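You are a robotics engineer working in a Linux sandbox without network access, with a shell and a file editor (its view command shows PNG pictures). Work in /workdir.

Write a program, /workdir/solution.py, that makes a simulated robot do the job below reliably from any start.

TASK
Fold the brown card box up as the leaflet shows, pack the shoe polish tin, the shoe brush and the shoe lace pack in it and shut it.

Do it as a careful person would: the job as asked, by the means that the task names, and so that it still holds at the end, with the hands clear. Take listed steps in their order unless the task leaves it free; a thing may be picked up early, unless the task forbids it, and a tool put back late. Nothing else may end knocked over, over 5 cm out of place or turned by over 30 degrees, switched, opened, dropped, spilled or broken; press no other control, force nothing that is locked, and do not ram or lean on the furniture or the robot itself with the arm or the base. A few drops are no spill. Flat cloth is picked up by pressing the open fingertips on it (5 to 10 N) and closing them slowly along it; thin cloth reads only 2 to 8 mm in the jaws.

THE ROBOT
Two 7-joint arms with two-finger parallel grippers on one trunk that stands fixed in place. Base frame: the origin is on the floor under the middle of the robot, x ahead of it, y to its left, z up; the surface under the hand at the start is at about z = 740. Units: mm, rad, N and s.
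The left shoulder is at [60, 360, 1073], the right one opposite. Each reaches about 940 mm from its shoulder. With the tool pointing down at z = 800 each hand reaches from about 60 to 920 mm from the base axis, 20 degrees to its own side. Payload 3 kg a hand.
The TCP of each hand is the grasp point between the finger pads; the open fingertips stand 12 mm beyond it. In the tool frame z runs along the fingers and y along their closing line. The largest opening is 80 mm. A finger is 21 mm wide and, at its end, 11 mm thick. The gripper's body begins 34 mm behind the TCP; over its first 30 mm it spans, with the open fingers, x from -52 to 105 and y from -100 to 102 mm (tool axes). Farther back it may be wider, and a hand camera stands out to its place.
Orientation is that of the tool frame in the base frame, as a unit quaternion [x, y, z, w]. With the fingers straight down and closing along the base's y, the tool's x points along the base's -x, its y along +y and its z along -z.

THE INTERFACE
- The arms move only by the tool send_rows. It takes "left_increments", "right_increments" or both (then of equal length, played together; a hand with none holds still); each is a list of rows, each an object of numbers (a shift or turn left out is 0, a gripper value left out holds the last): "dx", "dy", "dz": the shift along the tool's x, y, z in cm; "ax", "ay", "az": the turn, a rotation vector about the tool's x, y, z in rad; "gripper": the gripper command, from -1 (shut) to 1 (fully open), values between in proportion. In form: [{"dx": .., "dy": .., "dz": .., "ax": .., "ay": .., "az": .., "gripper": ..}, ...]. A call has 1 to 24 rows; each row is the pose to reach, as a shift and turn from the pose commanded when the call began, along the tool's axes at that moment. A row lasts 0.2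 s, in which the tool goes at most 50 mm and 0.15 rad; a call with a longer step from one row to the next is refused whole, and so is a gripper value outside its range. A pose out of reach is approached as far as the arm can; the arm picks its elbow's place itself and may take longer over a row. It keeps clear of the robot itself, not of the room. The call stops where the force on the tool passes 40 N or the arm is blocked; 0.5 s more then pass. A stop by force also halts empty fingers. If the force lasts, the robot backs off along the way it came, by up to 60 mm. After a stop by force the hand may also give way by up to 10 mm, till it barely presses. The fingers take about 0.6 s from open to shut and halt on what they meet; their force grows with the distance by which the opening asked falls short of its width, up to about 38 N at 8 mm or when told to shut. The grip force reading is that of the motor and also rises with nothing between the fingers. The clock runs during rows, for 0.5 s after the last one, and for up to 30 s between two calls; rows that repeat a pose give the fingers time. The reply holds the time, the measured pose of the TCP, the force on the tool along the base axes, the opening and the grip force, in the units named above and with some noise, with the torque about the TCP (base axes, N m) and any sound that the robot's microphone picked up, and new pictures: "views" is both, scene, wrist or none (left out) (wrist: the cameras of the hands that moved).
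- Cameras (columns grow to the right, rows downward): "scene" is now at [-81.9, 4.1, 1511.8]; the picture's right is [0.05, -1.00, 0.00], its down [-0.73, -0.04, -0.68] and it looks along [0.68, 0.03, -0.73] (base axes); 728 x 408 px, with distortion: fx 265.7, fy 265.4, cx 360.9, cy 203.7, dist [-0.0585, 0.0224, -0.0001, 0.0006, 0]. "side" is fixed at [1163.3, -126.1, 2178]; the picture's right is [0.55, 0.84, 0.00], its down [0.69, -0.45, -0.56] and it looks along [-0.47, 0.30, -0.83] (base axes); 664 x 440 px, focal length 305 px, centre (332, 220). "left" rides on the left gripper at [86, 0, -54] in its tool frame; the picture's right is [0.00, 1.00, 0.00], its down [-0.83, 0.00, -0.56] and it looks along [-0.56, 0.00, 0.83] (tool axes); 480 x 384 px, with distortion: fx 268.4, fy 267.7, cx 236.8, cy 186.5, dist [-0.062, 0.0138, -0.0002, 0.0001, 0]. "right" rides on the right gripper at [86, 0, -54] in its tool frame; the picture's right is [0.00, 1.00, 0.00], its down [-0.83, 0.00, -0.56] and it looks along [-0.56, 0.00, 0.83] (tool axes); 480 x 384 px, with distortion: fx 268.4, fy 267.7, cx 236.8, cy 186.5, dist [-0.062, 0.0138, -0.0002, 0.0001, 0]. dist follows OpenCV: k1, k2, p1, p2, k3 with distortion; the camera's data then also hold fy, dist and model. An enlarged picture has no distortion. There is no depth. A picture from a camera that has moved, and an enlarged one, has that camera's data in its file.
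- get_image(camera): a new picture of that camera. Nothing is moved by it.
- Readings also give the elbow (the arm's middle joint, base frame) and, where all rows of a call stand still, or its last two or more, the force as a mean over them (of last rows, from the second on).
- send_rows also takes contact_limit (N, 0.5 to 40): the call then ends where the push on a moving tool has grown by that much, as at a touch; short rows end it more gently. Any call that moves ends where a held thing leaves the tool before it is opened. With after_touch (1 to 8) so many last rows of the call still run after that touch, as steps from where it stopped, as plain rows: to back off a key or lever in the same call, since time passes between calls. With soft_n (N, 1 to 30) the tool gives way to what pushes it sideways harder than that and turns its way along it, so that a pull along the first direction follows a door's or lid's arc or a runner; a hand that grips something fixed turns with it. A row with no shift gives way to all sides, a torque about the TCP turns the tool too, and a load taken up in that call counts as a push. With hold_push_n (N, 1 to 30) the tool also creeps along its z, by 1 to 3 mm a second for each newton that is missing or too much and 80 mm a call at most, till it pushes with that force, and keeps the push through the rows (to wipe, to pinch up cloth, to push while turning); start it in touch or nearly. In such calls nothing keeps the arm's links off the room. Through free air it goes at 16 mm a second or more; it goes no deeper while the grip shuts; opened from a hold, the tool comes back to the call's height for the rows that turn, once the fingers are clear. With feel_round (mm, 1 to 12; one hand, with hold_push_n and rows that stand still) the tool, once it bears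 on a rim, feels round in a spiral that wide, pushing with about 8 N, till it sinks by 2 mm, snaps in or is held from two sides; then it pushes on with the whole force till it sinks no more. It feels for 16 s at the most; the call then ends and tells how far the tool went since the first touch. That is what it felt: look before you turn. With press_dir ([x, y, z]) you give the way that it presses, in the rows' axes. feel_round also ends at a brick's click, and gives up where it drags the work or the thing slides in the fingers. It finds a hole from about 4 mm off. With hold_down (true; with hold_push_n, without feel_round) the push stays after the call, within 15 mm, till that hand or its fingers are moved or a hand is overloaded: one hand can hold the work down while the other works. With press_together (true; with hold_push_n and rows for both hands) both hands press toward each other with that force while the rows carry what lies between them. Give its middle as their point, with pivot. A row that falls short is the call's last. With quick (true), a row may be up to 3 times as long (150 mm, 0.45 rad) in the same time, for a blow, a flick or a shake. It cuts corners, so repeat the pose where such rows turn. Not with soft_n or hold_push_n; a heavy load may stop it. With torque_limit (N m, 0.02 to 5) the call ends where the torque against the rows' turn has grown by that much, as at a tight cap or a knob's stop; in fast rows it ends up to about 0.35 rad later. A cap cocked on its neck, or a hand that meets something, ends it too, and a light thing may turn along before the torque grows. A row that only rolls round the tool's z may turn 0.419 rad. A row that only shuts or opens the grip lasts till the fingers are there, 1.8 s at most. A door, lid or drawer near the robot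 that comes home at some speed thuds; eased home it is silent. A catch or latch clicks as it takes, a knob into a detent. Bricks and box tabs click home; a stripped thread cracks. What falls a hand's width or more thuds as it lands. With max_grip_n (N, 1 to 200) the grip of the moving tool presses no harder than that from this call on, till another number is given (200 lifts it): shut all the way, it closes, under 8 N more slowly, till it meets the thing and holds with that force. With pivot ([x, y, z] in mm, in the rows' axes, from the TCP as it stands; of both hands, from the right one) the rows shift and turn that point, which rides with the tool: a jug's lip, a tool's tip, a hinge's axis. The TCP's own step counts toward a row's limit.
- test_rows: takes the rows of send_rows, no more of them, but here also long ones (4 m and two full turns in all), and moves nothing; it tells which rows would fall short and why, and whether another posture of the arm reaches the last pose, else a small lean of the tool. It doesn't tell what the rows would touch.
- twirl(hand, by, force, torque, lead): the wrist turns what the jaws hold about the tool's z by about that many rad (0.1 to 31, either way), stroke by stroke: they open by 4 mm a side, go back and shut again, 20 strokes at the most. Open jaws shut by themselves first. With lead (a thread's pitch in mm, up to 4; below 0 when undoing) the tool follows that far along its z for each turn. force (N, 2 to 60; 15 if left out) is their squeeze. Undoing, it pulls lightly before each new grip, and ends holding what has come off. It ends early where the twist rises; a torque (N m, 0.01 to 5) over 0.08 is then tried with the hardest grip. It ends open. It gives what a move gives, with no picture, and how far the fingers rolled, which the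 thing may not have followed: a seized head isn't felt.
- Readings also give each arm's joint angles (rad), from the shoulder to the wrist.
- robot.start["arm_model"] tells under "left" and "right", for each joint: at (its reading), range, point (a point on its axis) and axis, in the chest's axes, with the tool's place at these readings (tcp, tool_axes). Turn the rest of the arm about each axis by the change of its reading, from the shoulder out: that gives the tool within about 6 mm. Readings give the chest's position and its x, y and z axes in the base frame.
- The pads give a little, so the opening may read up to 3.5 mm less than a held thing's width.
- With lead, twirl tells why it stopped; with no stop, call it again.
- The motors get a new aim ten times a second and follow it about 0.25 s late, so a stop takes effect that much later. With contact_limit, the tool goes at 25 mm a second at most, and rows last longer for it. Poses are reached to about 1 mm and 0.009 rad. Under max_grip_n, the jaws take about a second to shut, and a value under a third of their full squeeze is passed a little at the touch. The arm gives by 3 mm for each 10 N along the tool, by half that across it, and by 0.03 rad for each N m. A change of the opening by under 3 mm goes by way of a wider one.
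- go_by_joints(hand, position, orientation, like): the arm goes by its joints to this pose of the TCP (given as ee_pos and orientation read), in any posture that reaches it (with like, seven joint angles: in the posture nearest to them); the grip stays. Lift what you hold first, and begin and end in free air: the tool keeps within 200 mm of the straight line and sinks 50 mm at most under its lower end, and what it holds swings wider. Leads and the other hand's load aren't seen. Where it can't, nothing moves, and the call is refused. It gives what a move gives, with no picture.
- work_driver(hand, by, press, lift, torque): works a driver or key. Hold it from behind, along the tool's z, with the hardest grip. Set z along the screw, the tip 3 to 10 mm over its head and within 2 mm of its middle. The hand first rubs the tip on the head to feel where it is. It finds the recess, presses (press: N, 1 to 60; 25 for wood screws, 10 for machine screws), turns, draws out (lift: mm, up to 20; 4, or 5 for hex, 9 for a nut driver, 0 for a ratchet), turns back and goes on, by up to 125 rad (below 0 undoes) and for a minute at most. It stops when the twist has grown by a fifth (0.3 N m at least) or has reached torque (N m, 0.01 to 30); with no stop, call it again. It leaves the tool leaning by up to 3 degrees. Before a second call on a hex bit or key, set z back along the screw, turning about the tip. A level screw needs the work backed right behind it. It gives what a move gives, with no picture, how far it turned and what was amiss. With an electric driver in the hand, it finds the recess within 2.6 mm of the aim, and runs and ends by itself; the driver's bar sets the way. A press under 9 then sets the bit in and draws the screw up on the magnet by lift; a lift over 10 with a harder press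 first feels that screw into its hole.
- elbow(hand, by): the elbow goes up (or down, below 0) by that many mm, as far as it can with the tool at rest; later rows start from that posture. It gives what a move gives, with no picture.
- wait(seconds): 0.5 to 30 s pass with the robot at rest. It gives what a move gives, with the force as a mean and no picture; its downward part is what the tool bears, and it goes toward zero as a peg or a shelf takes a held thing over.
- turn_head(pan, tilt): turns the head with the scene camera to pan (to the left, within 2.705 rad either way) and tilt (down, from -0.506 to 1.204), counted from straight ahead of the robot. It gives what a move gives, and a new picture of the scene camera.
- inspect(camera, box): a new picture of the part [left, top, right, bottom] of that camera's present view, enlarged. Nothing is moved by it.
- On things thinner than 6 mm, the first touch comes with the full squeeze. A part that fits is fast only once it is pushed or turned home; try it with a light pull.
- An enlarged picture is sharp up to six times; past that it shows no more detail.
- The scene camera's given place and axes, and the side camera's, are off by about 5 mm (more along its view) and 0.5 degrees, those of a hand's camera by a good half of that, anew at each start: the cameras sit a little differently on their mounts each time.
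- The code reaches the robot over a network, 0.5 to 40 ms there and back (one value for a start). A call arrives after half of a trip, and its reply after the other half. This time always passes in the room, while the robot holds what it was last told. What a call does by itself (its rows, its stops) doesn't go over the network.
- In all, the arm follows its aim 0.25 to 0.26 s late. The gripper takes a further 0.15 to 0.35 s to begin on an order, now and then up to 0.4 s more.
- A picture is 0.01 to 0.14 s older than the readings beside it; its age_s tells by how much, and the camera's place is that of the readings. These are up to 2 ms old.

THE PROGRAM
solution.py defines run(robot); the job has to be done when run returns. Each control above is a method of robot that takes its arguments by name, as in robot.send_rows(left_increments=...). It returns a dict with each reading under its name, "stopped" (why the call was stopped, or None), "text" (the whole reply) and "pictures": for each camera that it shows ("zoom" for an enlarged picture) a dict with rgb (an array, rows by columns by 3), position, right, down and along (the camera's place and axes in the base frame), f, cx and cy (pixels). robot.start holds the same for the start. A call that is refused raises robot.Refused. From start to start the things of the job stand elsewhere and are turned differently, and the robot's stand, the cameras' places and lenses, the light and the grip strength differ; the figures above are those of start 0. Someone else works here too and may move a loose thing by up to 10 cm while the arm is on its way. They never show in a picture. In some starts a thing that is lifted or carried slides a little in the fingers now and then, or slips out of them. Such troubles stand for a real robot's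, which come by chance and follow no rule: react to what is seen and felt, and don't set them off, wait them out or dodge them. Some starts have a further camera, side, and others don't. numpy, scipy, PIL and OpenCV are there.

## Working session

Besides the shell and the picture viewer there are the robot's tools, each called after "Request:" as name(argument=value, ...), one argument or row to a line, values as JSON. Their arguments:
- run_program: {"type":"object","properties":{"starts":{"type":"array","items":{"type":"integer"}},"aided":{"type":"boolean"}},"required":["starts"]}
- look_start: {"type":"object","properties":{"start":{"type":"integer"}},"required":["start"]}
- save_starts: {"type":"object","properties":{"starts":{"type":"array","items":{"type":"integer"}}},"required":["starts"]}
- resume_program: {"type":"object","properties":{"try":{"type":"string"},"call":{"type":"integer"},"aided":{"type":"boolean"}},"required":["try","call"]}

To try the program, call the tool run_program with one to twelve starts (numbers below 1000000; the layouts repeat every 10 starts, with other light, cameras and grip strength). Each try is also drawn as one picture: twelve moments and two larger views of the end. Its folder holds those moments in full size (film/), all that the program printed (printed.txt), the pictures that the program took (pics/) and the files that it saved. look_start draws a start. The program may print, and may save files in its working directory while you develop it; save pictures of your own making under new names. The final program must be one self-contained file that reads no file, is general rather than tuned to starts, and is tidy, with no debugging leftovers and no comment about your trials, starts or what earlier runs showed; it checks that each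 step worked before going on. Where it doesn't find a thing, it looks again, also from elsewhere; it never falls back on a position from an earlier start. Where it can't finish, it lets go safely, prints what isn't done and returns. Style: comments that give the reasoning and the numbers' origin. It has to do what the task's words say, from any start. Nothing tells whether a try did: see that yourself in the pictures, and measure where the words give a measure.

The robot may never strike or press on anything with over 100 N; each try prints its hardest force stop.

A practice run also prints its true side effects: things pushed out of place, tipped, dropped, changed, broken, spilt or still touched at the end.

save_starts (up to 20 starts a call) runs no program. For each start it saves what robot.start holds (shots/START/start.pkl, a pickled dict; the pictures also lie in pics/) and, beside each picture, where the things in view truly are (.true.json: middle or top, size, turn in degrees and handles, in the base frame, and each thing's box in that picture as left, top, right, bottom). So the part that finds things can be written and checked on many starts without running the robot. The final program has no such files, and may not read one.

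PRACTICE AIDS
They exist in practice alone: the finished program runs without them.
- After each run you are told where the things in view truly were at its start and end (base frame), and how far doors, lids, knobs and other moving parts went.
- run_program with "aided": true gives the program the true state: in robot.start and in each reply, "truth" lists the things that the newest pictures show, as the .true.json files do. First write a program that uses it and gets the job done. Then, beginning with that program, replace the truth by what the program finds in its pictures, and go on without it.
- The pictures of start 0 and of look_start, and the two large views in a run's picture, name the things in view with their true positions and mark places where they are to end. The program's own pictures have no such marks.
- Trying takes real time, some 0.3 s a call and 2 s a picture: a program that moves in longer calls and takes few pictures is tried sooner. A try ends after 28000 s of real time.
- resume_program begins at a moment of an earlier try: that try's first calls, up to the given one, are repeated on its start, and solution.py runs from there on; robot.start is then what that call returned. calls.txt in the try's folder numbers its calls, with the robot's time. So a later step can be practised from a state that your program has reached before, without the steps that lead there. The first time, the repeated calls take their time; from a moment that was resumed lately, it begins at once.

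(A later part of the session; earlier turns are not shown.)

Request:
run_program(
  starts=[0,1,2,3,4,5,6,7,8,9],
  aided=true,
)

```text
start 0: the program crashed; ended at 0 s after 0 calls; force stops 0; side effects: none; picture: runs/044_start0/film.png
truly, at the start (base frame, mm): brown card box middle [659.0, 35.0, 741.0], turned -127.0 degrees; shoe polish tin middle [605.0, 292.0, 749.0], turned -121.0 degrees; brown card box inside top [662.0, 33.0, 742.0], turned -127.0 degrees; shoe brush middle [641.0, -268.0, 751.0], turned -54.0 degrees; shoe lace pack middle [736.0, -251.0, 749.0], turned -92.0 degrees; brown card box left front ear middle [660.0, 158.0, 741.0], turned to -0.0 degrees (shut 90.0, open 0.0); brown card box front wall middle [600.0, 80.0, 741.0], turned to 0.0 degrees (shut 90.0, open 0.0); brown card box left outer wall middle [723.0, 121.0, 741.0], turned to -0.0 degrees (shut 90.0, open 0.0); brown card box left wall top middle [740.0, 144.0, 741.0], turned to -0.0 degrees (shut 90.0, open 0.0); brown card box left inner wall middle [757.0, 166.0, 741.0], turned to -0.0 degrees (shut 90.0, open 0.0); brown card box right front ear middle [541.0, -1.0, 741.0], turned to -0.0 degrees (shut 90.0, open 0.0); brown card box right inner wall middle [561.0, -95.0, 741.0], turned to -0.0 degrees (shut 90.0, open 0.0); brown card box right wall top middle [578.0, -73.0, 741.0], turned to -0.0 degrees (shut 90.0, open 0.0); brown card box left back ear middle [777.0, 71.0, 741.0], turned to 0.0 degrees (shut 90.0, open 0.0); brown card box right outer wall middle [595.0, -50.0, 741.0], turned to -0.0 degrees (shut 90.0, open 0.0); brown card box back wall middle [719.0, -10.0, 741.0], turned to -0.0 degrees (shut 90.0, open 0.0)
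truly, at the end (base frame, mm): brown card box middle [659.0, 35.0, 741.0], turned -127.0 degrees; shoe polish tin middle [605.0, 292.0, 749.0], turned -121.0 degrees; brown card box inside top [662.0, 33.0, 742.0], turned -127.0 degrees; shoe brush middle [641.0, -268.0, 751.0], turned -54.0 degrees; shoe lace pack middle [736.0, -251.0, 749.0], turned -92.0 degrees; brown card box left front ear middle [660.0, 158.0, 741.0], turned to -0.0 degrees (shut 90.0, open 0.0); brown card box front wall middle [600.0, 80.0, 741.0], turned to 0.0 degrees (shut 90.0, open 0.0); brown card box left outer wall middle [723.0, 121.0, 741.0], turned to -0.0 degrees (shut 90.0, open 0.0); brown card box left wall top middle [740.0, 144.0, 741.0], turned to -0.0 degrees (shut 90.0, open 0.0); brown card box left inner wall middle [757.0, 166.0, 741.0], turned to -0.0 degrees (shut 90.0, open 0.0); brown card box right front ear middle [541.0, -1.0, 741.0], turned to -0.0 degrees (shut 90.0, open 0.0); brown card box right inner wall middle [561.0, -95.0, 741.0], turned to -0.0 degrees (shut 90.0, open 0.0); brown card box right wall top middle [578.0, -73.0, 741.0], turned to -0.0 degrees (shut 90.0, open 0.0); brown card box left back ear middle [777.0, 71.0, 741.0], turned to 0.0 degrees (shut 90.0, open 0.0); brown card box right outer wall middle [595.0, -50.0, 741.0], turned to -0.0 degrees (shut 90.0, open 0.0); brown card box back wall middle [719.0, -10.0, 741.0], turned to -0.0 degrees (shut 90.0, open 0.0)
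truly, parts that move: brown card box left front ear turns from 90 (shut) to 0 (open) degrees: -0 at the start, -0 to -0 on the way, -0 at the end; brown card box front wall turns from 90 (shut) to 0 (open) degrees: 0 at the start, 0 to 0 on the way, 0 at the end; brown card box left outer wall turns from 90 (shut) to 0 (open) degrees: -0 at the start, -0 to -0 on the way, -0 at the end; brown card box left wall top turns from 90 (shut) to 0 (open) degrees: -0 at the start, -0 to -0 on the way, -0 at the end; brown card box left inner wall turns from 90 (shut) to 0 (open) degrees: -0 at the start, -0 to -0 on the way, -0 at the end; brown card box right front ear turns from 90 (shut) to 0 (open) degrees: -0 at the start, -0 to -0 on the way, -0 at the end; brown card box right inner wall turns from 90 (shut) to 0 (open) degrees: -0 at the start, -0 to -0 on the way, -0 at the end; brown card box right wall top turns from 90 (shut) to 0 (open) degrees: -0 at the start, -0 to -0 on the way, -0 at the end
Traceback (most recent call last):
  File "solution.py", line 1080, in run
    box=eyes.survey()
  File "solution.py", line 553, in survey
    versus(self.arms, box, 'start', share)
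    ~~~~~~^^^^^^^^^^^^^^^^^^^^^^^^^^^^^^^^
  File "solution.py", line 1074, in versus
    n=alias.get(name(k),name(k)); t=T.get(n,{}).get('now'); e=box.angles.get(k,0)
                ~~~~^^^
  File "solution.py", line 1068, in <lambda>
    r=a.reply; name=lambda k:''.join(SHORT[w] for w in k.split())+('W' if k in('front','back') or k.endswith(('outer','inner')) else '')
                             ~~~~~~~^^^^^^^^^^^^^^^^^^^^^^^^^^^^^
  File "solution.py", line 1068, in <genexpr>
    r=a.reply; name=lambda k:''.join(SHORT[w] for w in k.split())+('W' if k in('front','back') or k.endswith(('outer','inner')) else '')
                                     ~~~~~^^^
KeyError: 'base'

start 1: the program crashed; ended at 0 s after 0 calls; force stops 0; side effects: none; picture: runs/044_start1/film.png
truly, at the start (base frame, mm): brown card box middle [640.0, 74.0, 741.0], turned -71.0 degrees; shoe polish tin middle [625.0, 293.0, 749.0], turned -71.0 degrees; brown card box inside top [644.0, 75.0, 742.0], turned -71.0 degrees; shoe brush middle [624.0, -272.0, 751.0], turned -96.0 degrees; shoe lace pack middle [733.0, -318.0, 749.0], turned -86.0 degrees; brown card box left front ear middle [540.0, 145.0, 741.0], turned to -0.0 degrees (shut 90.0, open 0.0); brown card box left wall top middle [597.0, 202.0, 741.0], turned to -0.0 degrees (shut 90.0, open 0.0); brown card box left outer wall middle [606.0, 175.0, 741.0], turned to -0.0 degrees (shut 90.0, open 0.0); brown card box left inner wall middle [588.0, 228.0, 741.0], turned to -0.0 degrees (shut 90.0, open 0.0); brown card box front wall middle [570.0, 50.0, 741.0], turned to 0.0 degrees (shut 90.0, open 0.0); brown card box left back ear middle [678.0, 191.0, 741.0], turned to 0.0 degrees (shut 90.0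, open 0.0); brown card box back wall middle [711.0, 97.0, 741.0], turned to -0.0 degrees (shut 90.0, open 0.0); brown card box right inner wall middle [692.0, -81.0, 741.0], turned to -0.0 degrees (shut 90.0, open 0.0); brown card box right front ear middle [603.0, -44.0, 741.0], turned to -0.0 degrees (shut 90.0, open 0.0); brown card box right wall top middle [684.0, -55.0, 741.0], turned to -0.0 degrees (shut 90.0, open 0.0); brown card box left lid wing middle [753.0, 208.0, 741.0], turned to 0.0 degrees (shut 90.0, open 0.0)
truly, at the end (base frame, mm): brown card box middle [640.0, 74.0, 741.0], turned -71.0 degrees; shoe polish tin middle [625.0, 293.0, 749.0], turned -71.0 degrees; brown card box inside top [644.0, 75.0, 742.0], turned -71.0 degrees; shoe brush middle [624.0, -272.0, 751.0], turned -96.0 degrees; shoe lace pack middle [733.0, -318.0, 749.0], turned -86.0 degrees; brown card box left front ear middle [540.0, 145.0, 741.0], turned to -0.0 degrees (shut 90.0, open 0.0); brown card box left wall top middle [597.0, 202.0, 741.0], turned to -0.0 degrees (shut 90.0, open 0.0); brown card box left outer wall middle [606.0, 175.0, 741.0], turned to -0.0 degrees (shut 90.0, open 0.0); brown card box left inner wall middle [588.0, 228.0, 741.0], turned to -0.0 degrees (shut 90.0, open 0.0); brown card box front wall middle [570.0, 50.0, 741.0], turned to 0.0 degrees (shut 90.0, open 0.0); brown card box left back ear middle [678.0, 191.0, 741.0], turned to 0.0 degrees (shut 90.0, open 0.0); brown card box back wall middle [711.0, 97.0, 741.0], turned to -0.0 degrees (shut 90.0, open 0.0); brown card box right inner wall middle [692.0, -81.0, 741.0], turned to -0.0 degrees (shut 90.0, open 0.0); brown card box right front ear middle [603.0, -44.0, 741.0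], turned to -0.0 degrees (shut 90.0, open 0.0); brown card box right wall top middle [684.0, -55.0, 741.0], turned to -0.0 degrees (shut 90.0, open 0.0); brown card box left lid wing middle [753.0, 208.0, 741.0], turned to 0.0 degrees (shut 90.0, open 0.0)
truly, parts that move: brown card box left front ear turns from 90 (shut) to 0 (open) degrees: -0 at the start, -0 to -0 on the way, -0 at the end; brown card box left wall top turns from 90 (shut) to 0 (open) degrees: -0 at the start, -0 to -0 on the way, -0 at the end; brown card box left outer wall turns from 90 (shut) to 0 (open) degrees: -0 at the start, -0 to -0 on the way, -0 at the end; brown card box left inner wall turns from 90 (shut) to 0 (open) degrees: -0 at the start, -0 to -0 on the way, -0 at the end; brown card box front wall turns from 90 (shut) to 0 (open) degrees: 0 at the start, 0 to 0 on the way, 0 at the end; brown card box left back ear turns from 90 (shut) to 0 (open) degrees: 0 at the start, 0 to 0 on the way, 0 at the end; brown card box back wall turns from 90 (shut) to 0 (open) degrees: -0 at the start, -0 to -0 on the way, -0 at the end; brown card box right inner wall turns from 90 (shut) to 0 (open) degrees: -0 at the start, -0 to -0 on the way, -0 at the end
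Traceback (most recent call last):
  File "solution.py", line 1080, in run
    box=eyes.survey()
  File "solution.py", line 553, in survey
    versus(self.arms, box, 'start', share)
    ~~~~~~^^^^^^^^^^^^^^^^^^^^^^^^^^^^^^^^
  File "solution.py", line 1074, in versus
    n=alias.get(name(k),name(k)); t=T.get(n,{}).get('now'); e=box.angles.get(k,0)
                ~~~~^^^
  File "solution.py", line 1068, in <lambda>
    r=a.reply; name=lambda k:''.join(SHORT[w] for w in k.split())+('W' if k in('front','back') or k.endswith(('outer','inner')) else '')
                             ~~~~~~~^^^^^^^^^^^^^^^^^^^^^^^^^^^^^
  File "solution.py", line 1068, in <genexpr>
    r=a.reply; name=lambda k:''.join(SHORT[w] for w in k.split())+('W' if k in('front','back') or k.endswith(('outer','inner')) else '')
                                     ~~~~~^^^
KeyError: 'base'

start 2: the program crashed; ended at 0 s after 0 calls; force stops 0; side effects: none; picture: runs/044_start2/film.png
truly, at the start (base frame, mm): brown card box middle [638.0, 65.0, 741.0], turned -61.0 degrees; shoe polish tin middle [667.0, 319.0, 749.0], turned -68.0 degrees; brown card box inside top [642.0, 67.0, 742.0], turned -61.0 degrees; shoe brush middle [610.0, -318.0, 751.0], turned -91.0 degrees; shoe lace pack middle [732.0, -312.0, 749.0], turned -77.0 degrees; brown card box left inner wall middle [558.0, 207.0, 741.0], turned to -0.0 degrees (shut 90.0, open 0.0); brown card box left wall top middle [572.0, 183.0, 741.0], turned to -0.0 degrees (shut 90.0, open 0.0); brown card box left back ear middle [653.0, 187.0, 741.0], turned to 0.0 degrees (shut 90.0, open 0.0); brown card box left outer wall middle [586.0, 158.0, 741.0], turned to -0.0 degrees (shut 90.0, open 0.0); brown card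 box left lid wing middle [723.0, 218.0, 741.0], turned to 0.0 degrees (shut 90.0, open 0.0); brown card box left front ear middle [526.0, 116.0, 741.0], turned to -0.0 degrees (shut 90.0, open 0.0); brown card box back wall middle [703.0, 102.0, 741.0], turned to -0.0 degrees (shut 90.0, open 0.0); brown card box lid middle [767.0, 138.0, 741.0], turned to -0.0 degrees (shut 90.0, open 0.0); brown card box front wall middle [574.0, 29.0, 741.0], turned to 0.0 degrees (shut 90.0, open 0.0); brown card box tuck flap middle [828.0, 172.0, 741.0], turned to -0.0 degrees (shut 90.0, open 0.0); brown card box right front ear middle [623.0, -57.0, 741.0], turned to -0.0 degrees (shut 90.0, open 0.0)
truly, at the end (base frame, mm): brown card box middle [638.0, 65.0, 741.0], turned -61.0 degrees; shoe polish tin middle [667.0, 319.0, 749.0], turned -68.0 degrees; brown card box inside top [642.0, 67.0, 742.0], turned -61.0 degrees; shoe brush middle [610.0, -318.0, 751.0], turned -91.0 degrees; shoe lace pack middle [732.0, -312.0, 749.0], turned -77.0 degrees; brown card box left inner wall middle [558.0, 207.0, 741.0], turned to -0.0 degrees (shut 90.0, open 0.0); brown card box left wall top middle [572.0, 183.0, 741.0], turned to -0.0 degrees (shut 90.0, open 0.0); brown card box left back ear middle [653.0, 187.0, 741.0], turned to 0.0 degrees (shut 90.0, open 0.0); brown card box left outer wall middle [586.0, 158.0, 741.0], turned to -0.0 degrees (shut 90.0, open 0.0); brown card box left lid wing middle [723.0, 218.0, 741.0], turned to 0.0 degrees (shut 90.0, open 0.0); brown card box left front ear middle [526.0, 116.0, 741.0], turned to -0.0 degrees (shut 90.0, open 0.0); brown card box back wall middle [703.0, 102.0, 741.0], turned to -0.0 degrees (shut 90.0, open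 0.0); brown card box lid middle [767.0, 138.0, 741.0], turned to -0.0 degrees (shut 90.0, open 0.0); brown card box front wall middle [574.0, 29.0, 741.0], turned to 0.0 degrees (shut 90.0, open 0.0); brown card box tuck flap middle [828.0, 172.0, 741.0], turned to -0.0 degrees (shut 90.0, open 0.0); brown card box right front ear middle [623.0, -57.0, 741.0], turned to -0.0 degrees (shut 90.0, open 0.0)
truly, parts that move: brown card box left inner wall turns from 90 (shut) to 0 (open) degrees: -0 at the start, -0 to -0 on the way, -0 at the end; brown card box left wall top turns from 90 (shut) to 0 (open) degrees: -0 at the start, -0 to -0 on the way, -0 at the end; brown card box left back ear turns from 90 (shut) to 0 (open) degrees: 0 at the start, 0 to 0 on the way, 0 at the end; brown card box left outer wall turns from 90 (shut) to 0 (open) degrees: -0 at the start, -0 to -0 on the way, -0 at the end; brown card box left lid wing turns from 90 (shut) to 0 (open) degrees: 0 at the start, 0 to 0 on the way, 0 at the end; brown card box left front ear turns from 90 (shut) to 0 (open) degrees: -0 at the start, -0 to -0 on the way, -0 at the end; brown card box back wall turns from 90 (shut) to 0 (open) degrees: -0 at the start, -0 to -0 on the way, -0 at the end; brown card box lid turns from 90 (shut) to 0 (open) degrees: -0 at the start, -0 to -0 on the way, -0 at the end
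Traceback (most recent call last):
  File "solution.py", line 1080, in run
    box=eyes.survey()
  File "solution.py", line 553, in survey
    versus(self.arms, box, 'start', share)
    ~~~~~~^^^^^^^^^^^^^^^^^^^^^^^^^^^^^^^^
  File "solution.py", line 1074, in versus
    n=alias.get(name(k),name(k)); t=T.get(n,{}).get('now'); e=box.angles.get(k,0)
                ~~~~^^^
  File "solution.py", line 1068, in <lambda>
    r=a.reply; name=lambda k:''.join(SHORT[w] for w in k.split())+('W' if k in('front','back') or k.endswith(('outer','inner')) else '')
                             ~~~~~~~^^^^^^^^^^^^^^^^^^^^^^^^^^^^^
  File "solution.py", line 1068, in <genexpr>
    r=a.reply; name=lambda k:''.join(SHORT[w] for w in k.split())+('W' if k in('front','back') or k.endswith(('outer','inner')) else '')
                                     ~~~~~^^^
KeyError: 'base'

start 3: the program crashed; ended at 0 s after 0 calls; force stops 0; side effects: none; picture: runs/044_start3/film.png
truly, at the start (base frame, mm): brown card box middle [647.0, 76.0, 741.0], turned -110.0 degrees; shoe polish tin middle [619.0, 326.0, 749.0], turned -111.0 degrees; brown card box inside top [651.0, 75.0, 742.0], turned -110.0 degrees; shoe brush middle [657.0, -292.0, 751.0], turned -103.0 degrees; shoe lace pack middle [726.0, -321.0, 749.0], turned -86.0 degrees; brown card box front wall middle [577.0, 101.0, 741.0], turned to 0.0 degrees (shut 90.0, open 0.0); brown card box left front ear middle [612.0, 194.0, 741.0], turned to -0.0 degrees (shut 90.0, open 0.0); brown card box right inner wall middle [592.0, -77.0, 741.0], turned to -0.0 degrees (shut 90.0, open 0.0); brown card box right wall top middle [602.0, -51.0, 741.0], turned to -0.0 degrees (shut 90.0, open 0.0); brown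 card box right front ear middle [545.0, 7.0, 741.0], turned to -0.0 degrees (shut 90.0, open 0.0); brown card box left outer wall middle [683.0, 177.0, 741.0], turned to -0.0 degrees (shut 90.0, open 0.0); brown card box right outer wall middle [611.0, -25.0, 741.0], turned to -0.0 degrees (shut 90.0, open 0.0); brown card box left wall top middle [692.0, 204.0, 741.0], turned to -0.0 degrees (shut 90.0, open 0.0); brown card box left inner wall middle [701.0, 230.0, 741.0], turned to -0.0 degrees (shut 90.0, open 0.0); brown card box right back ear middle [682.0, -42.0, 741.0], turned to 0.0 degrees (shut 90.0, open 0.0); brown card box back wall middle [717.0, 51.0, 741.0], turned to -0.0 degrees (shut 90.0, open 0.0)
truly, at the end (base frame, mm): brown card box middle [647.0, 76.0, 741.0], turned -110.0 degrees; shoe polish tin middle [619.0, 326.0, 749.0], turned -111.0 degrees; brown card box inside top [651.0, 75.0, 742.0], turned -110.0 degrees; shoe brush middle [657.0, -292.0, 751.0], turned -103.0 degrees; shoe lace pack middle [726.0, -321.0, 749.0], turned -86.0 degrees; brown card box front wall middle [577.0, 101.0, 741.0], turned to 0.0 degrees (shut 90.0, open 0.0); brown card box left front ear middle [612.0, 194.0, 741.0], turned to -0.0 degrees (shut 90.0, open 0.0); brown card box right inner wall middle [592.0, -77.0, 741.0], turned to -0.0 degrees (shut 90.0, open 0.0); brown card box right wall top middle [602.0, -51.0, 741.0], turned to -0.0 degrees (shut 90.0, open 0.0); brown card box right front ear middle [545.0, 7.0, 741.0], turned to -0.0 degrees (shut 90.0, open 0.0); brown card box left outer wall middle [683.0, 177.0, 741.0], turned to -0.0 degrees (shut 90.0, open 0.0); brown card box right outer wall middle [611.0, -25.0, 741.0],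 turned to -0.0 degrees (shut 90.0, open 0.0); brown card box left wall top middle [692.0, 204.0, 741.0], turned to -0.0 degrees (shut 90.0, open 0.0); brown card box left inner wall middle [701.0, 230.0, 741.0], turned to -0.0 degrees (shut 90.0, open 0.0); brown card box right back ear middle [682.0, -42.0, 741.0], turned to 0.0 degrees (shut 90.0, open 0.0); brown card box back wall middle [717.0, 51.0, 741.0], turned to -0.0 degrees (shut 90.0, open 0.0)
truly, parts that move: brown card box front wall turns from 90 (shut) to 0 (open) degrees: 0 at the start, 0 to 0 on the way, 0 at the end; brown card box left front ear turns from 90 (shut) to 0 (open) degrees: -0 at the start, -0 to -0 on the way, -0 at the end; brown card box right inner wall turns from 90 (shut) to 0 (open) degrees: -0 at the start, -0 to -0 on the way, -0 at the end; brown card box right wall top turns from 90 (shut) to 0 (open) degrees: -0 at the start, -0 to -0 on the way, -0 at the end; brown card box right front ear turns from 90 (shut) to 0 (open) degrees: -0 at the start, -0 to -0 on the way, -0 at the end; brown card box left outer wall turns from 90 (shut) to 0 (open) degrees: -0 at the start, -0 to -0 on the way, -0 at the end; brown card box right outer wall turns from 90 (shut) to 0 (open) degrees: -0 at the start, -0 to -0 on the way, -0 at the end; brown card box left wall top turns from 90 (shut) to 0 (open) degrees: -0 at the start, -0 to -0 on the way, -0 at the end
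Traceback (most recent call last):
  File "solution.py", line 1080, in run
    box=eyes.survey()
  File "solution.py", line 553, in survey
    versus(self.arms, box, 'start', share)
    ~~~~~~^^^^^^^^^^^^^^^^^^^^^^^^^^^^^^^^
  File "solution.py", line 1074, in versus
    n=alias.get(name(k),name(k)); t=T.get(n,{}).get('now'); e=box.angles.get(k,0)
                ~~~~^^^
  File "solution.py", line 1068, in <lambda>
    r=a.reply; name=lambda k:''.join(SHORT[w] for w in k.split())+('W' if k in('front','back') or k.endswith(('outer','inner')) else '')
                             ~~~~~~~^^^^^^^^^^^^^^^^^^^^^^^^^^^^^
  File "solution.py", line 1068, in <genexpr>
    r=a.reply; name=lambda k:''.join(SHORT[w] for w in k.split())+('W' if k in('front','back') or k.endswith(('outer','inner')) else '')
                                     ~~~~~^^^
KeyError: 'base'

start 4: the program crashed; ended at 0 s after 0 calls; force stops 0; side effects: none; picture: runs/044_start4/film.png
truly, at the start (base frame, mm): brown card box middle [645.0, 62.0, 741.0], turned -66.0 degrees; shoe polish tin middle [640.0, 306.0, 749.0], turned -111.0 degrees; brown card box inside top [649.0, 63.0, 742.0], turned -66.0 degrees; shoe brush middle [627.0, -278.0, 751.0], turned -88.0 degrees; shoe lace pack middle [725.0, -288.0, 749.0], turned -90.0 degrees; brown card box left inner wall middle [580.0, 211.0, 741.0], turned to -0.0 degrees (shut 90.0, open 0.0); brown card box left wall top middle [591.0, 186.0, 741.0], turned to -0.0 degrees (shut 90.0, open 0.0); brown card box left front ear middle [538.0, 123.0, 741.0], turned to -0.0 degrees (shut 90.0, open 0.0); brown card box left outer wall middle [602.0, 160.0, 741.0], turned to -0.0 degrees (shut 90.0, open 0.0); brown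 card box right front ear middle [618.0, -58.0, 741.0], turned to -0.0 degrees (shut 90.0, open 0.0); brown card box left back ear middle [672.0, 182.0, 741.0], turned to 0.0 degrees (shut 90.0, open 0.0); brown card box right inner wall middle [710.0, -88.0, 741.0], turned to -0.0 degrees (shut 90.0, open 0.0); brown card box right wall top middle [699.0, -62.0, 741.0], turned to -0.0 degrees (shut 90.0, open 0.0); brown card box front wall middle [577.0, 32.0, 741.0], turned to 0.0 degrees (shut 90.0, open 0.0); brown card box right outer wall middle [688.0, -36.0, 741.0], turned to -0.0 degrees (shut 90.0, open 0.0); brown card box left lid wing middle [745.0, 205.0, 741.0], turned to 0.0 degrees (shut 90.0, open 0.0)
truly, at the end (base frame, mm): brown card box middle [645.0, 62.0, 741.0], turned -66.0 degrees; shoe polish tin middle [640.0, 306.0, 749.0], turned -111.0 degrees; brown card box inside top [649.0, 63.0, 742.0], turned -66.0 degrees; shoe brush middle [627.0, -278.0, 751.0], turned -88.0 degrees; shoe lace pack middle [725.0, -288.0, 749.0], turned -90.0 degrees; brown card box left inner wall middle [580.0, 211.0, 741.0], turned to -0.0 degrees (shut 90.0, open 0.0); brown card box left wall top middle [591.0, 186.0, 741.0], turned to -0.0 degrees (shut 90.0, open 0.0); brown card box left front ear middle [538.0, 123.0, 741.0], turned to -0.0 degrees (shut 90.0, open 0.0); brown card box left outer wall middle [602.0, 160.0, 741.0], turned to -0.0 degrees (shut 90.0, open 0.0); brown card box right front ear middle [618.0, -58.0, 741.0], turned to -0.0 degrees (shut 90.0, open 0.0); brown card box left back ear middle [672.0, 182.0, 741.0], turned to 0.0 degrees (shut 90.0, open 0.0); brown card box right inner wall middle [710.0, -88.0, 741.0],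 turned to -0.0 degrees (shut 90.0, open 0.0); brown card box right wall top middle [699.0, -62.0, 741.0], turned to -0.0 degrees (shut 90.0, open 0.0); brown card box front wall middle [577.0, 32.0, 741.0], turned to 0.0 degrees (shut 90.0, open 0.0); brown card box right outer wall middle [688.0, -36.0, 741.0], turned to -0.0 degrees (shut 90.0, open 0.0); brown card box left lid wing middle [745.0, 205.0, 741.0], turned to 0.0 degrees (shut 90.0, open 0.0)
truly, parts that move: brown card box left inner wall turns from 90 (shut) to 0 (open) degrees: -0 at the start, -0 to -0 on the way, -0 at the end; brown card box left wall top turns from 90 (shut) to 0 (open) degrees: -0 at the start, -0 to -0 on the way, -0 at the end; brown card box left front ear turns from 90 (shut) to 0 (open) degrees: -0 at the start, -0 to -0 on the way, -0 at the end; brown card box left outer wall turns from 90 (shut) to 0 (open) degrees: -0 at the start, -0 to -0 on the way, -0 at the end; brown card box right front ear turns from 90 (shut) to 0 (open) degrees: -0 at the start, -0 to -0 on the way, -0 at the end; brown card box left back ear turns from 90 (shut) to 0 (open) degrees: 0 at the start, 0 to 0 on the way, 0 at the end; brown card box right inner wall turns from 90 (shut) to 0 (open) degrees: -0 at the start, -0 to -0 on the way, -0 at the end; brown card box right wall top turns from 90 (shut) to 0 (open) degrees: -0 at the start, -0 to -0 on the way, -0 at the end
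Traceback (most recent call last):
  File "solution.py", line 1080, in run
    box=eyes.survey()
  File "solution.py", line 553, in survey
    versus(self.arms, box, 'start', share)
    ~~~~~~^^^^^^^^^^^^^^^^^^^^^^^^^^^^^^^^
  File "solution.py", line 1074, in versus
    n=alias.get(name(k),name(k)); t=T.get(n,{}).get('now'); e=box.angles.get(k,0)
                ~~~~^^^
  File "solution.py", line 1068, in <lambda>
    r=a.reply; name=lambda k:''.join(SHORT[w] for w in k.split())+('W' if k in('front','back') or k.endswith(('outer','inner')) else '')
                             ~~~~~~~^^^^^^^^^^^^^^^^^^^^^^^^^^^^^
  File "solution.py", line 1068, in <genexpr>
    r=a.reply; name=lambda k:''.join(SHORT[w] for w in k.split())+('W' if k in('front','back') or k.endswith(('outer','inner')) else '')
                                     ~~~~~^^^
KeyError: 'base'

start 5: the program crashed; ended at 0 s after 0 calls; force stops 0; side effects: none; picture: runs/044_start5/film.png
truly, at the start (base frame, mm): brown card box middle [631.0, -54.0, 741.0], turned -103.0 degrees; shoe polish tin middle [666.0, 297.0, 749.0], turned -101.0 degrees; brown card box inside top [635.0, -55.0, 742.0], turned -103.0 degrees; shoe brush middle [619.0, -309.0, 751.0], turned -75.0 degrees; shoe lace pack middle [727.0, -329.0, 749.0], turned -82.0 degrees; brown card box right front ear middle [537.0, -134.0, 741.0], turned to -0.0 degrees (shut 90.0, open 0.0); brown card box right inner wall middle [594.0, -212.0, 741.0], turned to -0.0 degrees (shut 90.0, open 0.0); brown card box right wall top middle [600.0, -185.0, 741.0], turned to -0.0 degrees (shut 90.0, open 0.0); brown card box right outer wall middle [606.0, -158.0, 741.0], turned to -0.0 degrees (shut 90.0, open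 0.0); brown card box left front ear middle [583.0, 59.0, 741.0], turned to -0.0 degrees (shut 90.0, open 0.0); brown card box right back ear middle [679.0, -167.0, 741.0], turned to 0.0 degrees (shut 90.0, open 0.0); brown card box front wall middle [559.0, -37.0, 741.0], turned to 0.0 degrees (shut 90.0, open 0.0); brown card box left inner wall middle [668.0, 105.0, 741.0], turned to -0.0 degrees (shut 90.0, open 0.0); brown card box left wall top middle [662.0, 78.0, 741.0], turned to -0.0 degrees (shut 90.0, open 0.0); brown card box left outer wall middle [655.0, 50.0, 741.0], turned to -0.0 degrees (shut 90.0, open 0.0); brown card box back wall middle [703.0, -71.0, 741.0], turned to -0.0 degrees (shut 90.0, open 0.0)
truly, at the end (base frame, mm): brown card box middle [631.0, -54.0, 741.0], turned -103.0 degrees; shoe polish tin middle [666.0, 297.0, 749.0], turned -101.0 degrees; brown card box inside top [635.0, -55.0, 742.0], turned -103.0 degrees; shoe brush middle [619.0, -309.0, 751.0], turned -75.0 degrees; shoe lace pack middle [727.0, -329.0, 749.0], turned -82.0 degrees; brown card box right front ear middle [537.0, -134.0, 741.0], turned to -0.0 degrees (shut 90.0, open 0.0); brown card box right inner wall middle [594.0, -212.0, 741.0], turned to -0.0 degrees (shut 90.0, open 0.0); brown card box right wall top middle [600.0, -185.0, 741.0], turned to -0.0 degrees (shut 90.0, open 0.0); brown card box right outer wall middle [606.0, -158.0, 741.0], turned to -0.0 degrees (shut 90.0, open 0.0); brown card box left front ear middle [583.0, 59.0, 741.0], turned to -0.0 degrees (shut 90.0, open 0.0); brown card box right back ear middle [679.0, -167.0, 741.0], turned to 0.0 degrees (shut 90.0, open 0.0); brown card box front wall middle [559.0, -37.0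, 741.0], turned to 0.0 degrees (shut 90.0, open 0.0); brown card box left inner wall middle [668.0, 105.0, 741.0], turned to -0.0 degrees (shut 90.0, open 0.0); brown card box left wall top middle [662.0, 78.0, 741.0], turned to -0.0 degrees (shut 90.0, open 0.0); brown card box left outer wall middle [655.0, 50.0, 741.0], turned to -0.0 degrees (shut 90.0, open 0.0); brown card box back wall middle [703.0, -71.0, 741.0], turned to -0.0 degrees (shut 90.0, open 0.0)
truly, parts that move: brown card box right front ear turns from 90 (shut) to 0 (open) degrees: -0 at the start, -0 to -0 on the way, -0 at the end; brown card box right inner wall turns from 90 (shut) to 0 (open) degrees: -0 at the start, -0 to -0 on the way, -0 at the end; brown card box right wall top turns from 90 (shut) to 0 (open) degrees: -0 at the start, -0 to -0 on the way, -0 at the end; brown card box right outer wall turns from 90 (shut) to 0 (open) degrees: -0 at the start, -0 to -0 on the way, -0 at the end; brown card box left front ear turns from 90 (shut) to 0 (open) degrees: -0 at the start, -0 to -0 on the way, -0 at the end; brown card box right back ear turns from 90 (shut) to 0 (open) degrees: 0 at the start, 0 to 0 on the way, 0 at the end; brown card box front wall turns from 90 (shut) to 0 (open) degrees: 0 at the start, 0 to 0 on the way, 0 at the end; brown card box left inner wall turns from 90 (shut) to 0 (open) degrees: -0 at the start, -0 to -0 on the way, -0 at the end
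Traceback (most recent call last):
  File "solution.py", line 1080, in run
    box=eyes.survey()
  File "solution.py", line 553, in survey
    versus(self.arms, box, 'start', share)
    ~~~~~~^^^^^^^^^^^^^^^^^^^^^^^^^^^^^^^^
  File "solution.py", line 1074, in versus
    n=alias.get(name(k),name(k)); t=T.get(n,{}).get('now'); e=box.angles.get(k,0)
                ~~~~^^^
  File "solution.py", line 1068, in <lambda>
    r=a.reply; name=lambda k:''.join(SHORT[w] for w in k.split())+('W' if k in('front','back') or k.endswith(('outer','inner')) else '')
                             ~~~~~~~^^^^^^^^^^^^^^^^^^^^^^^^^^^^^
  File "solution.py", line 1068, in <genexpr>
    r=a.reply; name=lambda k:''.join(SHORT[w] for w in k.split())+('W' if k in('front','back') or k.endswith(('outer','inner')) else '')
                                     ~~~~~^^^
KeyError: 'base'

start 6: the program crashed; ended at 0 s after 0 calls; force stops 0; side effects: none; picture: runs/044_start6/film.png
truly, at the start (base frame, mm): brown card box middle [654.0, 24.0, 741.0], turned -62.0 degrees; shoe polish tin middle [661.0, 277.0, 749.0], turned -99.0 degrees; brown card box inside top [657.0, 26.0, 742.0], turned -62.0 degrees; shoe brush middle [640.0, -274.0, 751.0], turned -59.0 degrees; shoe lace pack middle [740.0, -285.0, 749.0], turned -90.0 degrees; brown card box left inner wall middle [578.0, 168.0, 741.0], turned to -0.0 degrees (shut 90.0, open 0.0); brown card box left wall top middle [591.0, 144.0, 741.0], turned to -0.0 degrees (shut 90.0, open 0.0); brown card box left outer wall middle [604.0, 119.0, 741.0], turned to -0.0 degrees (shut 90.0, open 0.0); brown card box left back ear middle [672.0, 145.0, 741.0], turned to 0.0 degrees (shut 90.0, open 0.0); brown card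 box left front ear middle [543.0, 78.0, 741.0], turned to -0.0 degrees (shut 90.0, open 0.0); brown card box left lid wing middle [744.0, 174.0, 741.0], turned to 0.0 degrees (shut 90.0, open 0.0); brown card box right front ear middle [635.0, -98.0, 741.0], turned to -0.0 degrees (shut 90.0, open 0.0); brown card box back wall middle [720.0, 58.0, 741.0], turned to -0.0 degrees (shut 90.0, open 0.0); brown card box front wall middle [588.0, -11.0, 741.0], turned to 0.0 degrees (shut 90.0, open 0.0); brown card box right inner wall middle [729.0, -121.0, 741.0], turned to -0.0 degrees (shut 90.0, open 0.0); brown card box lid middle [785.0, 92.0, 741.0], turned to -0.0 degrees (shut 90.0, open 0.0)
truly, at the end (base frame, mm): brown card box middle [654.0, 24.0, 741.0], turned -62.0 degrees; shoe polish tin middle [661.0, 277.0, 749.0], turned -99.0 degrees; brown card box inside top [657.0, 26.0, 742.0], turned -62.0 degrees; shoe brush middle [640.0, -274.0, 751.0], turned -59.0 degrees; shoe lace pack middle [740.0, -285.0, 749.0], turned -90.0 degrees; brown card box left inner wall middle [578.0, 168.0, 741.0], turned to -0.0 degrees (shut 90.0, open 0.0); brown card box left wall top middle [591.0, 144.0, 741.0], turned to -0.0 degrees (shut 90.0, open 0.0); brown card box left outer wall middle [604.0, 119.0, 741.0], turned to -0.0 degrees (shut 90.0, open 0.0); brown card box left back ear middle [672.0, 145.0, 741.0], turned to 0.0 degrees (shut 90.0, open 0.0); brown card box left front ear middle [543.0, 78.0, 741.0], turned to -0.0 degrees (shut 90.0, open 0.0); brown card box left lid wing middle [744.0, 174.0, 741.0], turned to 0.0 degrees (shut 90.0, open 0.0); brown card box right front ear middle [635.0, -98.0, 741.0], turned to -0.0 degrees (shut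 90.0, open 0.0); brown card box back wall middle [720.0, 58.0, 741.0], turned to -0.0 degrees (shut 90.0, open 0.0); brown card box front wall middle [588.0, -11.0, 741.0], turned to 0.0 degrees (shut 90.0, open 0.0); brown card box right inner wall middle [729.0, -121.0, 741.0], turned to -0.0 degrees (shut 90.0, open 0.0); brown card box lid middle [785.0, 92.0, 741.0], turned to -0.0 degrees (shut 90.0, open 0.0)
truly, parts that move: brown card box left inner wall turns from 90 (shut) to 0 (open) degrees: -0 at the start, -0 to -0 on the way, -0 at the end; brown card box left wall top turns from 90 (shut) to 0 (open) degrees: -0 at the start, -0 to -0 on the way, -0 at the end; brown card box left outer wall turns from 90 (shut) to 0 (open) degrees: -0 at the start, -0 to -0 on the way, -0 at the end; brown card box left back ear turns from 90 (shut) to 0 (open) degrees: 0 at the start, 0 to 0 on the way, 0 at the end; brown card box left front ear turns from 90 (shut) to 0 (open) degrees: -0 at the start, -0 to -0 on the way, -0 at the end; brown card box left lid wing turns from 90 (shut) to 0 (open) degrees: 0 at the start, 0 to 0 on the way, 0 at the end; brown card box right front ear turns from 90 (shut) to 0 (open) degrees: -0 at the start, -0 to -0 on the way, -0 at the end; brown card box back wall turns from 90 (shut) to 0 (open) degrees: -0 at the start, -0 to -0 on the way, -0 at the end
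Traceback (most recent call last):
  File "solution.py", line 1080, in run
    box=eyes.survey()
  File "solution.py", line 553, in survey
    versus(self.arms, box, 'start', share)
    ~~~~~~^^^^^^^^^^^^^^^^^^^^^^^^^^^^^^^^
  File "solution.py", line 1074, in versus
    n=alias.get(name(k),name(k)); t=T.get(n,{}).get('now'); e=box.angles.get(k,0)
                ~~~~^^^
  File "solution.py", line 1068, in <lambda>
    r=a.reply; name=lambda k:''.join(SHORT[w] for w in k.split())+('W' if k in('front','back') or k.endswith(('outer','inner')) else '')
                             ~~~~~~~^^^^^^^^^^^^^^^^^^^^^^^^^^^^^
  File "solution.py", line 1068, in <genexpr>
    r=a.reply; name=lambda k:''.join(SHORT[w] for w in k.split())+('W' if k in('front','back') or k.endswith(('outer','inner')) else '')
                                     ~~~~~^^^
KeyError: 'base'

start 7: the program crashed; ended at 0 s after 0 calls; force stops 0; side effects: none; picture: runs/044_start7/film.png
truly, at the start (base frame, mm): brown card box middle [633.0, -49.0, 741.0], turned -105.0 degrees; shoe polish tin middle [669.0, 330.0, 749.0], turned -91.0 degrees; brown card box inside top [637.0, -50.0, 742.0], turned -105.0 degrees; shoe brush middle [623.0, -312.0, 751.0], turned -101.0 degrees; shoe lace pack middle [736.0, -328.0, 749.0], turned -91.0 degrees; brown card box right inner wall middle [592.0, -206.0, 741.0], turned to -0.0 degrees (shut 90.0, open 0.0); brown card box right wall top middle [599.0, -180.0, 741.0], turned to -0.0 degrees (shut 90.0, open 0.0); brown card box right outer wall middle [606.0, -152.0, 741.0], turned to -0.0 degrees (shut 90.0, open 0.0); brown card box right front ear middle [538.0, -126.0, 741.0], turned to -0.0 degrees (shut 90.0, open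 0.0); brown card box right back ear middle [679.0, -163.0, 741.0], turned to 0.0 degrees (shut 90.0, open 0.0); brown card box left inner wall middle [674.0, 109.0, 741.0], turned to -0.0 degrees (shut 90.0, open 0.0); brown card box left wall top middle [667.0, 82.0, 741.0], turned to -0.0 degrees (shut 90.0, open 0.0); brown card box left front ear middle [588.0, 66.0, 741.0], turned to -0.0 degrees (shut 90.0, open 0.0); brown card box left outer wall middle [660.0, 55.0, 741.0], turned to -0.0 degrees (shut 90.0, open 0.0); brown card box right lid wing middle [754.0, -175.0, 741.0], turned to 0.0 degrees (shut 90.0, open 0.0); brown card box front wall middle [561.0, -30.0, 741.0], turned to 0.0 degrees (shut 90.0, open 0.0)
truly, at the end (base frame, mm): brown card box middle [633.0, -49.0, 741.0], turned -105.0 degrees; shoe polish tin middle [669.0, 330.0, 749.0], turned -91.0 degrees; brown card box inside top [637.0, -50.0, 742.0], turned -105.0 degrees; shoe brush middle [623.0, -312.0, 751.0], turned -101.0 degrees; shoe lace pack middle [736.0, -328.0, 749.0], turned -91.0 degrees; brown card box right inner wall middle [592.0, -206.0, 741.0], turned to -0.0 degrees (shut 90.0, open 0.0); brown card box right wall top middle [599.0, -180.0, 741.0], turned to -0.0 degrees (shut 90.0, open 0.0); brown card box right outer wall middle [606.0, -152.0, 741.0], turned to -0.0 degrees (shut 90.0, open 0.0); brown card box right front ear middle [538.0, -126.0, 741.0], turned to -0.0 degrees (shut 90.0, open 0.0); brown card box right back ear middle [679.0, -163.0, 741.0], turned to 0.0 degrees (shut 90.0, open 0.0); brown card box left inner wall middle [674.0, 109.0, 741.0], turned to -0.0 degrees (shut 90.0, open 0.0); brown card box left wall top middle [667.0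, 82.0, 741.0], turned to -0.0 degrees (shut 90.0, open 0.0); brown card box left front ear middle [588.0, 66.0, 741.0], turned to -0.0 degrees (shut 90.0, open 0.0); brown card box left outer wall middle [660.0, 55.0, 741.0], turned to -0.0 degrees (shut 90.0, open 0.0); brown card box right lid wing middle [754.0, -175.0, 741.0], turned to 0.0 degrees (shut 90.0, open 0.0); brown card box front wall middle [561.0, -30.0, 741.0], turned to 0.0 degrees (shut 90.0, open 0.0)
truly, parts that move: brown card box right inner wall turns from 90 (shut) to 0 (open) degrees: -0 at the start, -0 to -0 on the way, -0 at the end; brown card box right wall top turns from 90 (shut) to 0 (open) degrees: -0 at the start, -0 to -0 on the way, -0 at the end; brown card box right outer wall turns from 90 (shut) to 0 (open) degrees: -0 at the start, -0 to -0 on the way, -0 at the end; brown card box right front ear turns from 90 (shut) to 0 (open) degrees: -0 at the start, -0 to -0 on the way, -0 at the end; brown card box right back ear turns from 90 (shut) to 0 (open) degrees: 0 at the start, 0 to 0 on the way, 0 at the end; brown card box left inner wall turns from 90 (shut) to 0 (open) degrees: -0 at the start, -0 to -0 on the way, -0 at the end; brown card box left wall top turns from 90 (shut) to 0 (open) degrees: -0 at the start, -0 to -0 on the way, -0 at the end; brown card box left front ear turns from 90 (shut) to 0 (open) degrees: -0 at the start, -0 to -0 on the way, -0 at the end
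Traceback (most recent call last):
  File "solution.py", line 1080, in run
    box=eyes.survey()
  File "solution.py", line 553, in survey
    versus(self.arms, box, 'start', share)
    ~~~~~~^^^^^^^^^^^^^^^^^^^^^^^^^^^^^^^^
  File "solution.py", line 1074, in versus
    n=alias.get(name(k),name(k)); t=T.get(n,{}).get('now'); e=box.angles.get(k,0)
                ~~~~^^^
  File "solution.py", line 1068, in <lambda>
    r=a.reply; name=lambda k:''.join(SHORT[w] for w in k.split())+('W' if k in('front','back') or k.endswith(('outer','inner')) else '')
                             ~~~~~~~^^^^^^^^^^^^^^^^^^^^^^^^^^^^^
  File "solution.py", line 1068, in <genexpr>
    r=a.reply; name=lambda k:''.join(SHORT[w] for w in k.split())+('W' if k in('front','back') or k.endswith(('outer','inner')) else '')
                                     ~~~~~^^^
KeyError: 'base'

start 8: the program crashed; ended at 0 s after 0 calls; force stops 0; side effects: none; picture: runs/044_start8/film.png
truly, at the start (base frame, mm): brown card box middle [655.0, -27.0, 741.0], turned -118.0 degrees; shoe polish tin middle [656.0, 278.0, 749.0], turned -76.0 degrees; brown card box inside top [658.0, -29.0, 742.0], turned -118.0 degrees; shoe brush middle [648.0, -281.0, 751.0], turned -78.0 degrees; shoe lace pack middle [722.0, -268.0, 749.0], turned -69.0 degrees; brown card box left front ear middle [638.0, 95.0, 741.0], turned to -0.0 degrees (shut 90.0, open 0.0); brown card box left inner wall middle [732.0, 117.0, 741.0], turned to -0.0 degrees (shut 90.0, open 0.0); brown card box left wall top middle [719.0, 92.0, 741.0], turned to -0.0 degrees (shut 90.0, open 0.0); brown card box left outer wall middle [705.0, 67.0, 741.0], turned to -0.0 degrees (shut 90.0, open 0.0); brown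 card box front wall middle [589.0, 8.0, 741.0], turned to 0.0 degrees (shut 90.0, open 0.0); brown card box left back ear middle [766.0, 26.0, 741.0], turned to 0.0 degrees (shut 90.0, open 0.0); brown card box right inner wall middle [578.0, -171.0, 741.0], turned to -0.0 degrees (shut 90.0, open 0.0); brown card box right wall top middle [591.0, -146.0, 741.0], turned to -0.0 degrees (shut 90.0, open 0.0); brown card box right front ear middle [544.0, -80.0, 741.0], turned to -0.0 degrees (shut 90.0, open 0.0); brown card box back wall middle [721.0, -62.0, 741.0], turned to -0.0 degrees (shut 90.0, open 0.0); brown card box right outer wall middle [604.0, -121.0, 741.0], turned to -0.0 degrees (shut 90.0, open 0.0)
truly, at the end (base frame, mm): brown card box middle [655.0, -27.0, 741.0], turned -118.0 degrees; shoe polish tin middle [656.0, 278.0, 749.0], turned -76.0 degrees; brown card box inside top [658.0, -29.0, 742.0], turned -118.0 degrees; shoe brush middle [648.0, -281.0, 751.0], turned -78.0 degrees; shoe lace pack middle [722.0, -268.0, 749.0], turned -69.0 degrees; brown card box left front ear middle [638.0, 95.0, 741.0], turned to -0.0 degrees (shut 90.0, open 0.0); brown card box left inner wall middle [732.0, 117.0, 741.0], turned to -0.0 degrees (shut 90.0, open 0.0); brown card box left wall top middle [719.0, 92.0, 741.0], turned to -0.0 degrees (shut 90.0, open 0.0); brown card box left outer wall middle [705.0, 67.0, 741.0], turned to -0.0 degrees (shut 90.0, open 0.0); brown card box front wall middle [589.0, 8.0, 741.0], turned to 0.0 degrees (shut 90.0, open 0.0); brown card box left back ear middle [766.0, 26.0, 741.0], turned to 0.0 degrees (shut 90.0, open 0.0); brown card box right inner wall middle [578.0, -171.0, 741.0], turned to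 -0.0 degrees (shut 90.0, open 0.0); brown card box right wall top middle [591.0, -146.0, 741.0], turned to -0.0 degrees (shut 90.0, open 0.0); brown card box right front ear middle [544.0, -80.0, 741.0], turned to -0.0 degrees (shut 90.0, open 0.0); brown card box back wall middle [721.0, -62.0, 741.0], turned to -0.0 degrees (shut 90.0, open 0.0); brown card box right outer wall middle [604.0, -121.0, 741.0], turned to -0.0 degrees (shut 90.0, open 0.0)
truly, parts that move: brown card box left front ear turns from 90 (shut) to 0 (open) degrees: -0 at the start, -0 to -0 on the way, -0 at the end; brown card box left inner wall turns from 90 (shut) to 0 (open) degrees: -0 at the start, -0 to -0 on the way, -0 at the end; brown card box left wall top turns from 90 (shut) to 0 (open) degrees: -0 at the start, -0 to -0 on the way, -0 at the end; brown card box left outer wall turns from 90 (shut) to 0 (open) degrees: -0 at the start, -0 to -0 on the way, -0 at the end; brown card box front wall turns from 90 (shut) to 0 (open) degrees: 0 at the start, 0 to 0 on the way, 0 at the end; brown card box left back ear turns from 90 (shut) to 0 (open) degrees: 0 at the start, 0 to 0 on the way, 0 at the end; brown card box right inner wall turns from 90 (shut) to 0 (open) degrees: -0 at the start, -0 to -0 on the way, -0 at the end; brown card box right wall top turns from 90 (shut) to 0 (open) degrees: -0 at the start, -0 to -0 on the way, -0 at the end
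Traceback (most recent call last):
  File "solution.py", line 1080, in run
    box=eyes.survey()
  File "solution.py", line 553, in survey
    versus(self.arms, box, 'start', share)
    ~~~~~~^^^^^^^^^^^^^^^^^^^^^^^^^^^^^^^^
  File "solution.py", line 1074, in versus
    n=alias.get(name(k),name(k)); t=T.get(n,{}).get('now'); e=box.angles.get(k,0)
                ~~~~^^^
  File "solution.py", line 1068, in <lambda>
    r=a.reply; name=lambda k:''.join(SHORT[w] for w in k.split())+('W' if k in('front','back') or k.endswith(('outer','inner')) else '')
                             ~~~~~~~^^^^^^^^^^^^^^^^^^^^^^^^^^^^^
  File "solution.py", line 1068, in <genexpr>
    r=a.reply; name=lambda k:''.join(SHORT[w] for w in k.split())+('W' if k in('front','back') or k.endswith(('outer','inner')) else '')
                                     ~~~~~^^^
KeyError: 'base'

start 9: the program crashed; ended at 0 s after 0 calls; force stops 0; side effects: none; picture: runs/044_start9/film.png
truly, at the start (base frame, mm): brown card box middle [613.0, -2.0, 741.0], turned -90.0 degrees; shoe polish tin middle [624.0, 334.0, 749.0], turned -86.0 degrees; brown card box inside top [617.0, -2.0, 742.0], turned -90.0 degrees; shoe brush middle [615.0, -334.0, 751.0], turned -88.0 degrees; shoe lace pack middle [728.0, -262.0, 749.0], turned -78.0 degrees; brown card box right front ear middle [541.0, -101.0, 741.0], turned to -0.0 degrees (shut 90.0, open 0.0); brown card box right inner wall middle [614.0, -165.0, 741.0], turned to -0.0 degrees (shut 90.0, open 0.0); brown card box right wall top middle [614.0, -137.0, 741.0], turned to -0.0 degrees (shut 90.0, open 0.0); brown card box left inner wall middle [613.0, 161.0, 741.0], turned to -0.0 degrees (shut 90.0, open 0.0);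 brown card box right outer wall middle [613.0, -109.0, 741.0], turned to -0.0 degrees (shut 90.0, open 0.0); brown card box left wall top middle [613.0, 134.0, 741.0], turned to -0.0 degrees (shut 90.0, open 0.0); brown card box left outer wall middle [613.0, 105.0, 741.0], turned to -0.0 degrees (shut 90.0, open 0.0); brown card box left front ear middle [540.0, 97.0, 741.0], turned to -0.0 degrees (shut 90.0, open 0.0); brown card box left back ear middle [686.0, 98.0, 741.0], turned to 0.0 degrees (shut 90.0, open 0.0); brown card box front wall middle [539.0, -2.0, 741.0], turned to 0.0 degrees (shut 90.0, open 0.0); brown card box right back ear middle [686.0, -101.0, 741.0], turned to 0.0 degrees (shut 90.0, open 0.0)
truly, at the end (base frame, mm): brown card box middle [613.0, -2.0, 741.0], turned -90.0 degrees; shoe polish tin middle [624.0, 334.0, 749.0], turned -86.0 degrees; brown card box inside top [617.0, -2.0, 742.0], turned -90.0 degrees; shoe brush middle [615.0, -334.0, 751.0], turned -88.0 degrees; shoe lace pack middle [728.0, -262.0, 749.0], turned -78.0 degrees; brown card box right front ear middle [541.0, -101.0, 741.0], turned to -0.0 degrees (shut 90.0, open 0.0); brown card box right inner wall middle [614.0, -165.0, 741.0], turned to -0.0 degrees (shut 90.0, open 0.0); brown card box right wall top middle [614.0, -137.0, 741.0], turned to -0.0 degrees (shut 90.0, open 0.0); brown card box left inner wall middle [613.0, 161.0, 741.0], turned to -0.0 degrees (shut 90.0, open 0.0); brown card box right outer wall middle [613.0, -109.0, 741.0], turned to -0.0 degrees (shut 90.0, open 0.0); brown card box left wall top middle [613.0, 134.0, 741.0], turned to -0.0 degrees (shut 90.0, open 0.0); brown card box left outer wall middle [613.0, 105.0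, 741.0], turned to -0.0 degrees (shut 90.0, open 0.0); brown card box left front ear middle [540.0, 97.0, 741.0], turned to -0.0 degrees (shut 90.0, open 0.0); brown card box left back ear middle [686.0, 98.0, 741.0], turned to 0.0 degrees (shut 90.0, open 0.0); brown card box front wall middle [539.0, -2.0, 741.0], turned to 0.0 degrees (shut 90.0, open 0.0); brown card box right back ear middle [686.0, -101.0, 741.0], turned to 0.0 degrees (shut 90.0, open 0.0)
truly, parts that move: brown card box right front ear turns from 90 (shut) to 0 (open) degrees: -0 at the start, -0 to -0 on the way, -0 at the end; brown card box right inner wall turns from 90 (shut) to 0 (open) degrees: -0 at the start, -0 to -0 on the way, -0 at the end; brown card box right wall top turns from 90 (shut) to 0 (open) degrees: -0 at the start, -0 to -0 on the way, -0 at the end; brown card box left inner wall turns from 90 (shut) to 0 (open) degrees: -0 at the start, -0 to -0 on the way, -0 at the end; brown card box right outer wall turns from 90 (shut) to 0 (open) degrees: -0 at the start, -0 to -0 on the way, -0 at the end; brown card box left wall top turns from 90 (shut) to 0 (open) degrees: -0 at the start, -0 to -0 on the way, -0 at the end; brown card box left outer wall turns from 90 (shut) to 0 (open) degrees: -0 at the start, -0 to -0 on the way, -0 at the end; brown card box left front ear turns from 90 (shut) to 0 (open) degrees: -0 at the start, -0 to -0 on the way, -0 at the end
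Traceback (most recent call last):
  File "solution.py", line 1080, in run
    box=eyes.survey()
  File "solution.py", line 553, in survey
    versus(self.arms, box, 'start', share)
    ~~~~~~^^^^^^^^^^^^^^^^^^^^^^^^^^^^^^^^
  File "solution.py", line 1074, in versus
    n=alias.get(name(k),name(k)); t=T.get(n,{}).get('now'); e=box.angles.get(k,0)
                ~~~~^^^
  File "solution.py", line 1068, in <lambda>
    r=a.reply; name=lambda k:''.join(SHORT[w] for w in k.split())+('W' if k in('front','back') or k.endswith(('outer','inner')) else '')
                             ~~~~~~~^^^^^^^^^^^^^^^^^^^^^^^^^^^^^
  File "solution.py", line 1068, in <genexpr>
    r=a.reply; name=lambda k:''.join(SHORT[w] for w in k.split())+('W' if k in('front','back') or k.endswith(('outer','inner')) else '')
                                     ~~~~~^^^
KeyError: 'base'
```

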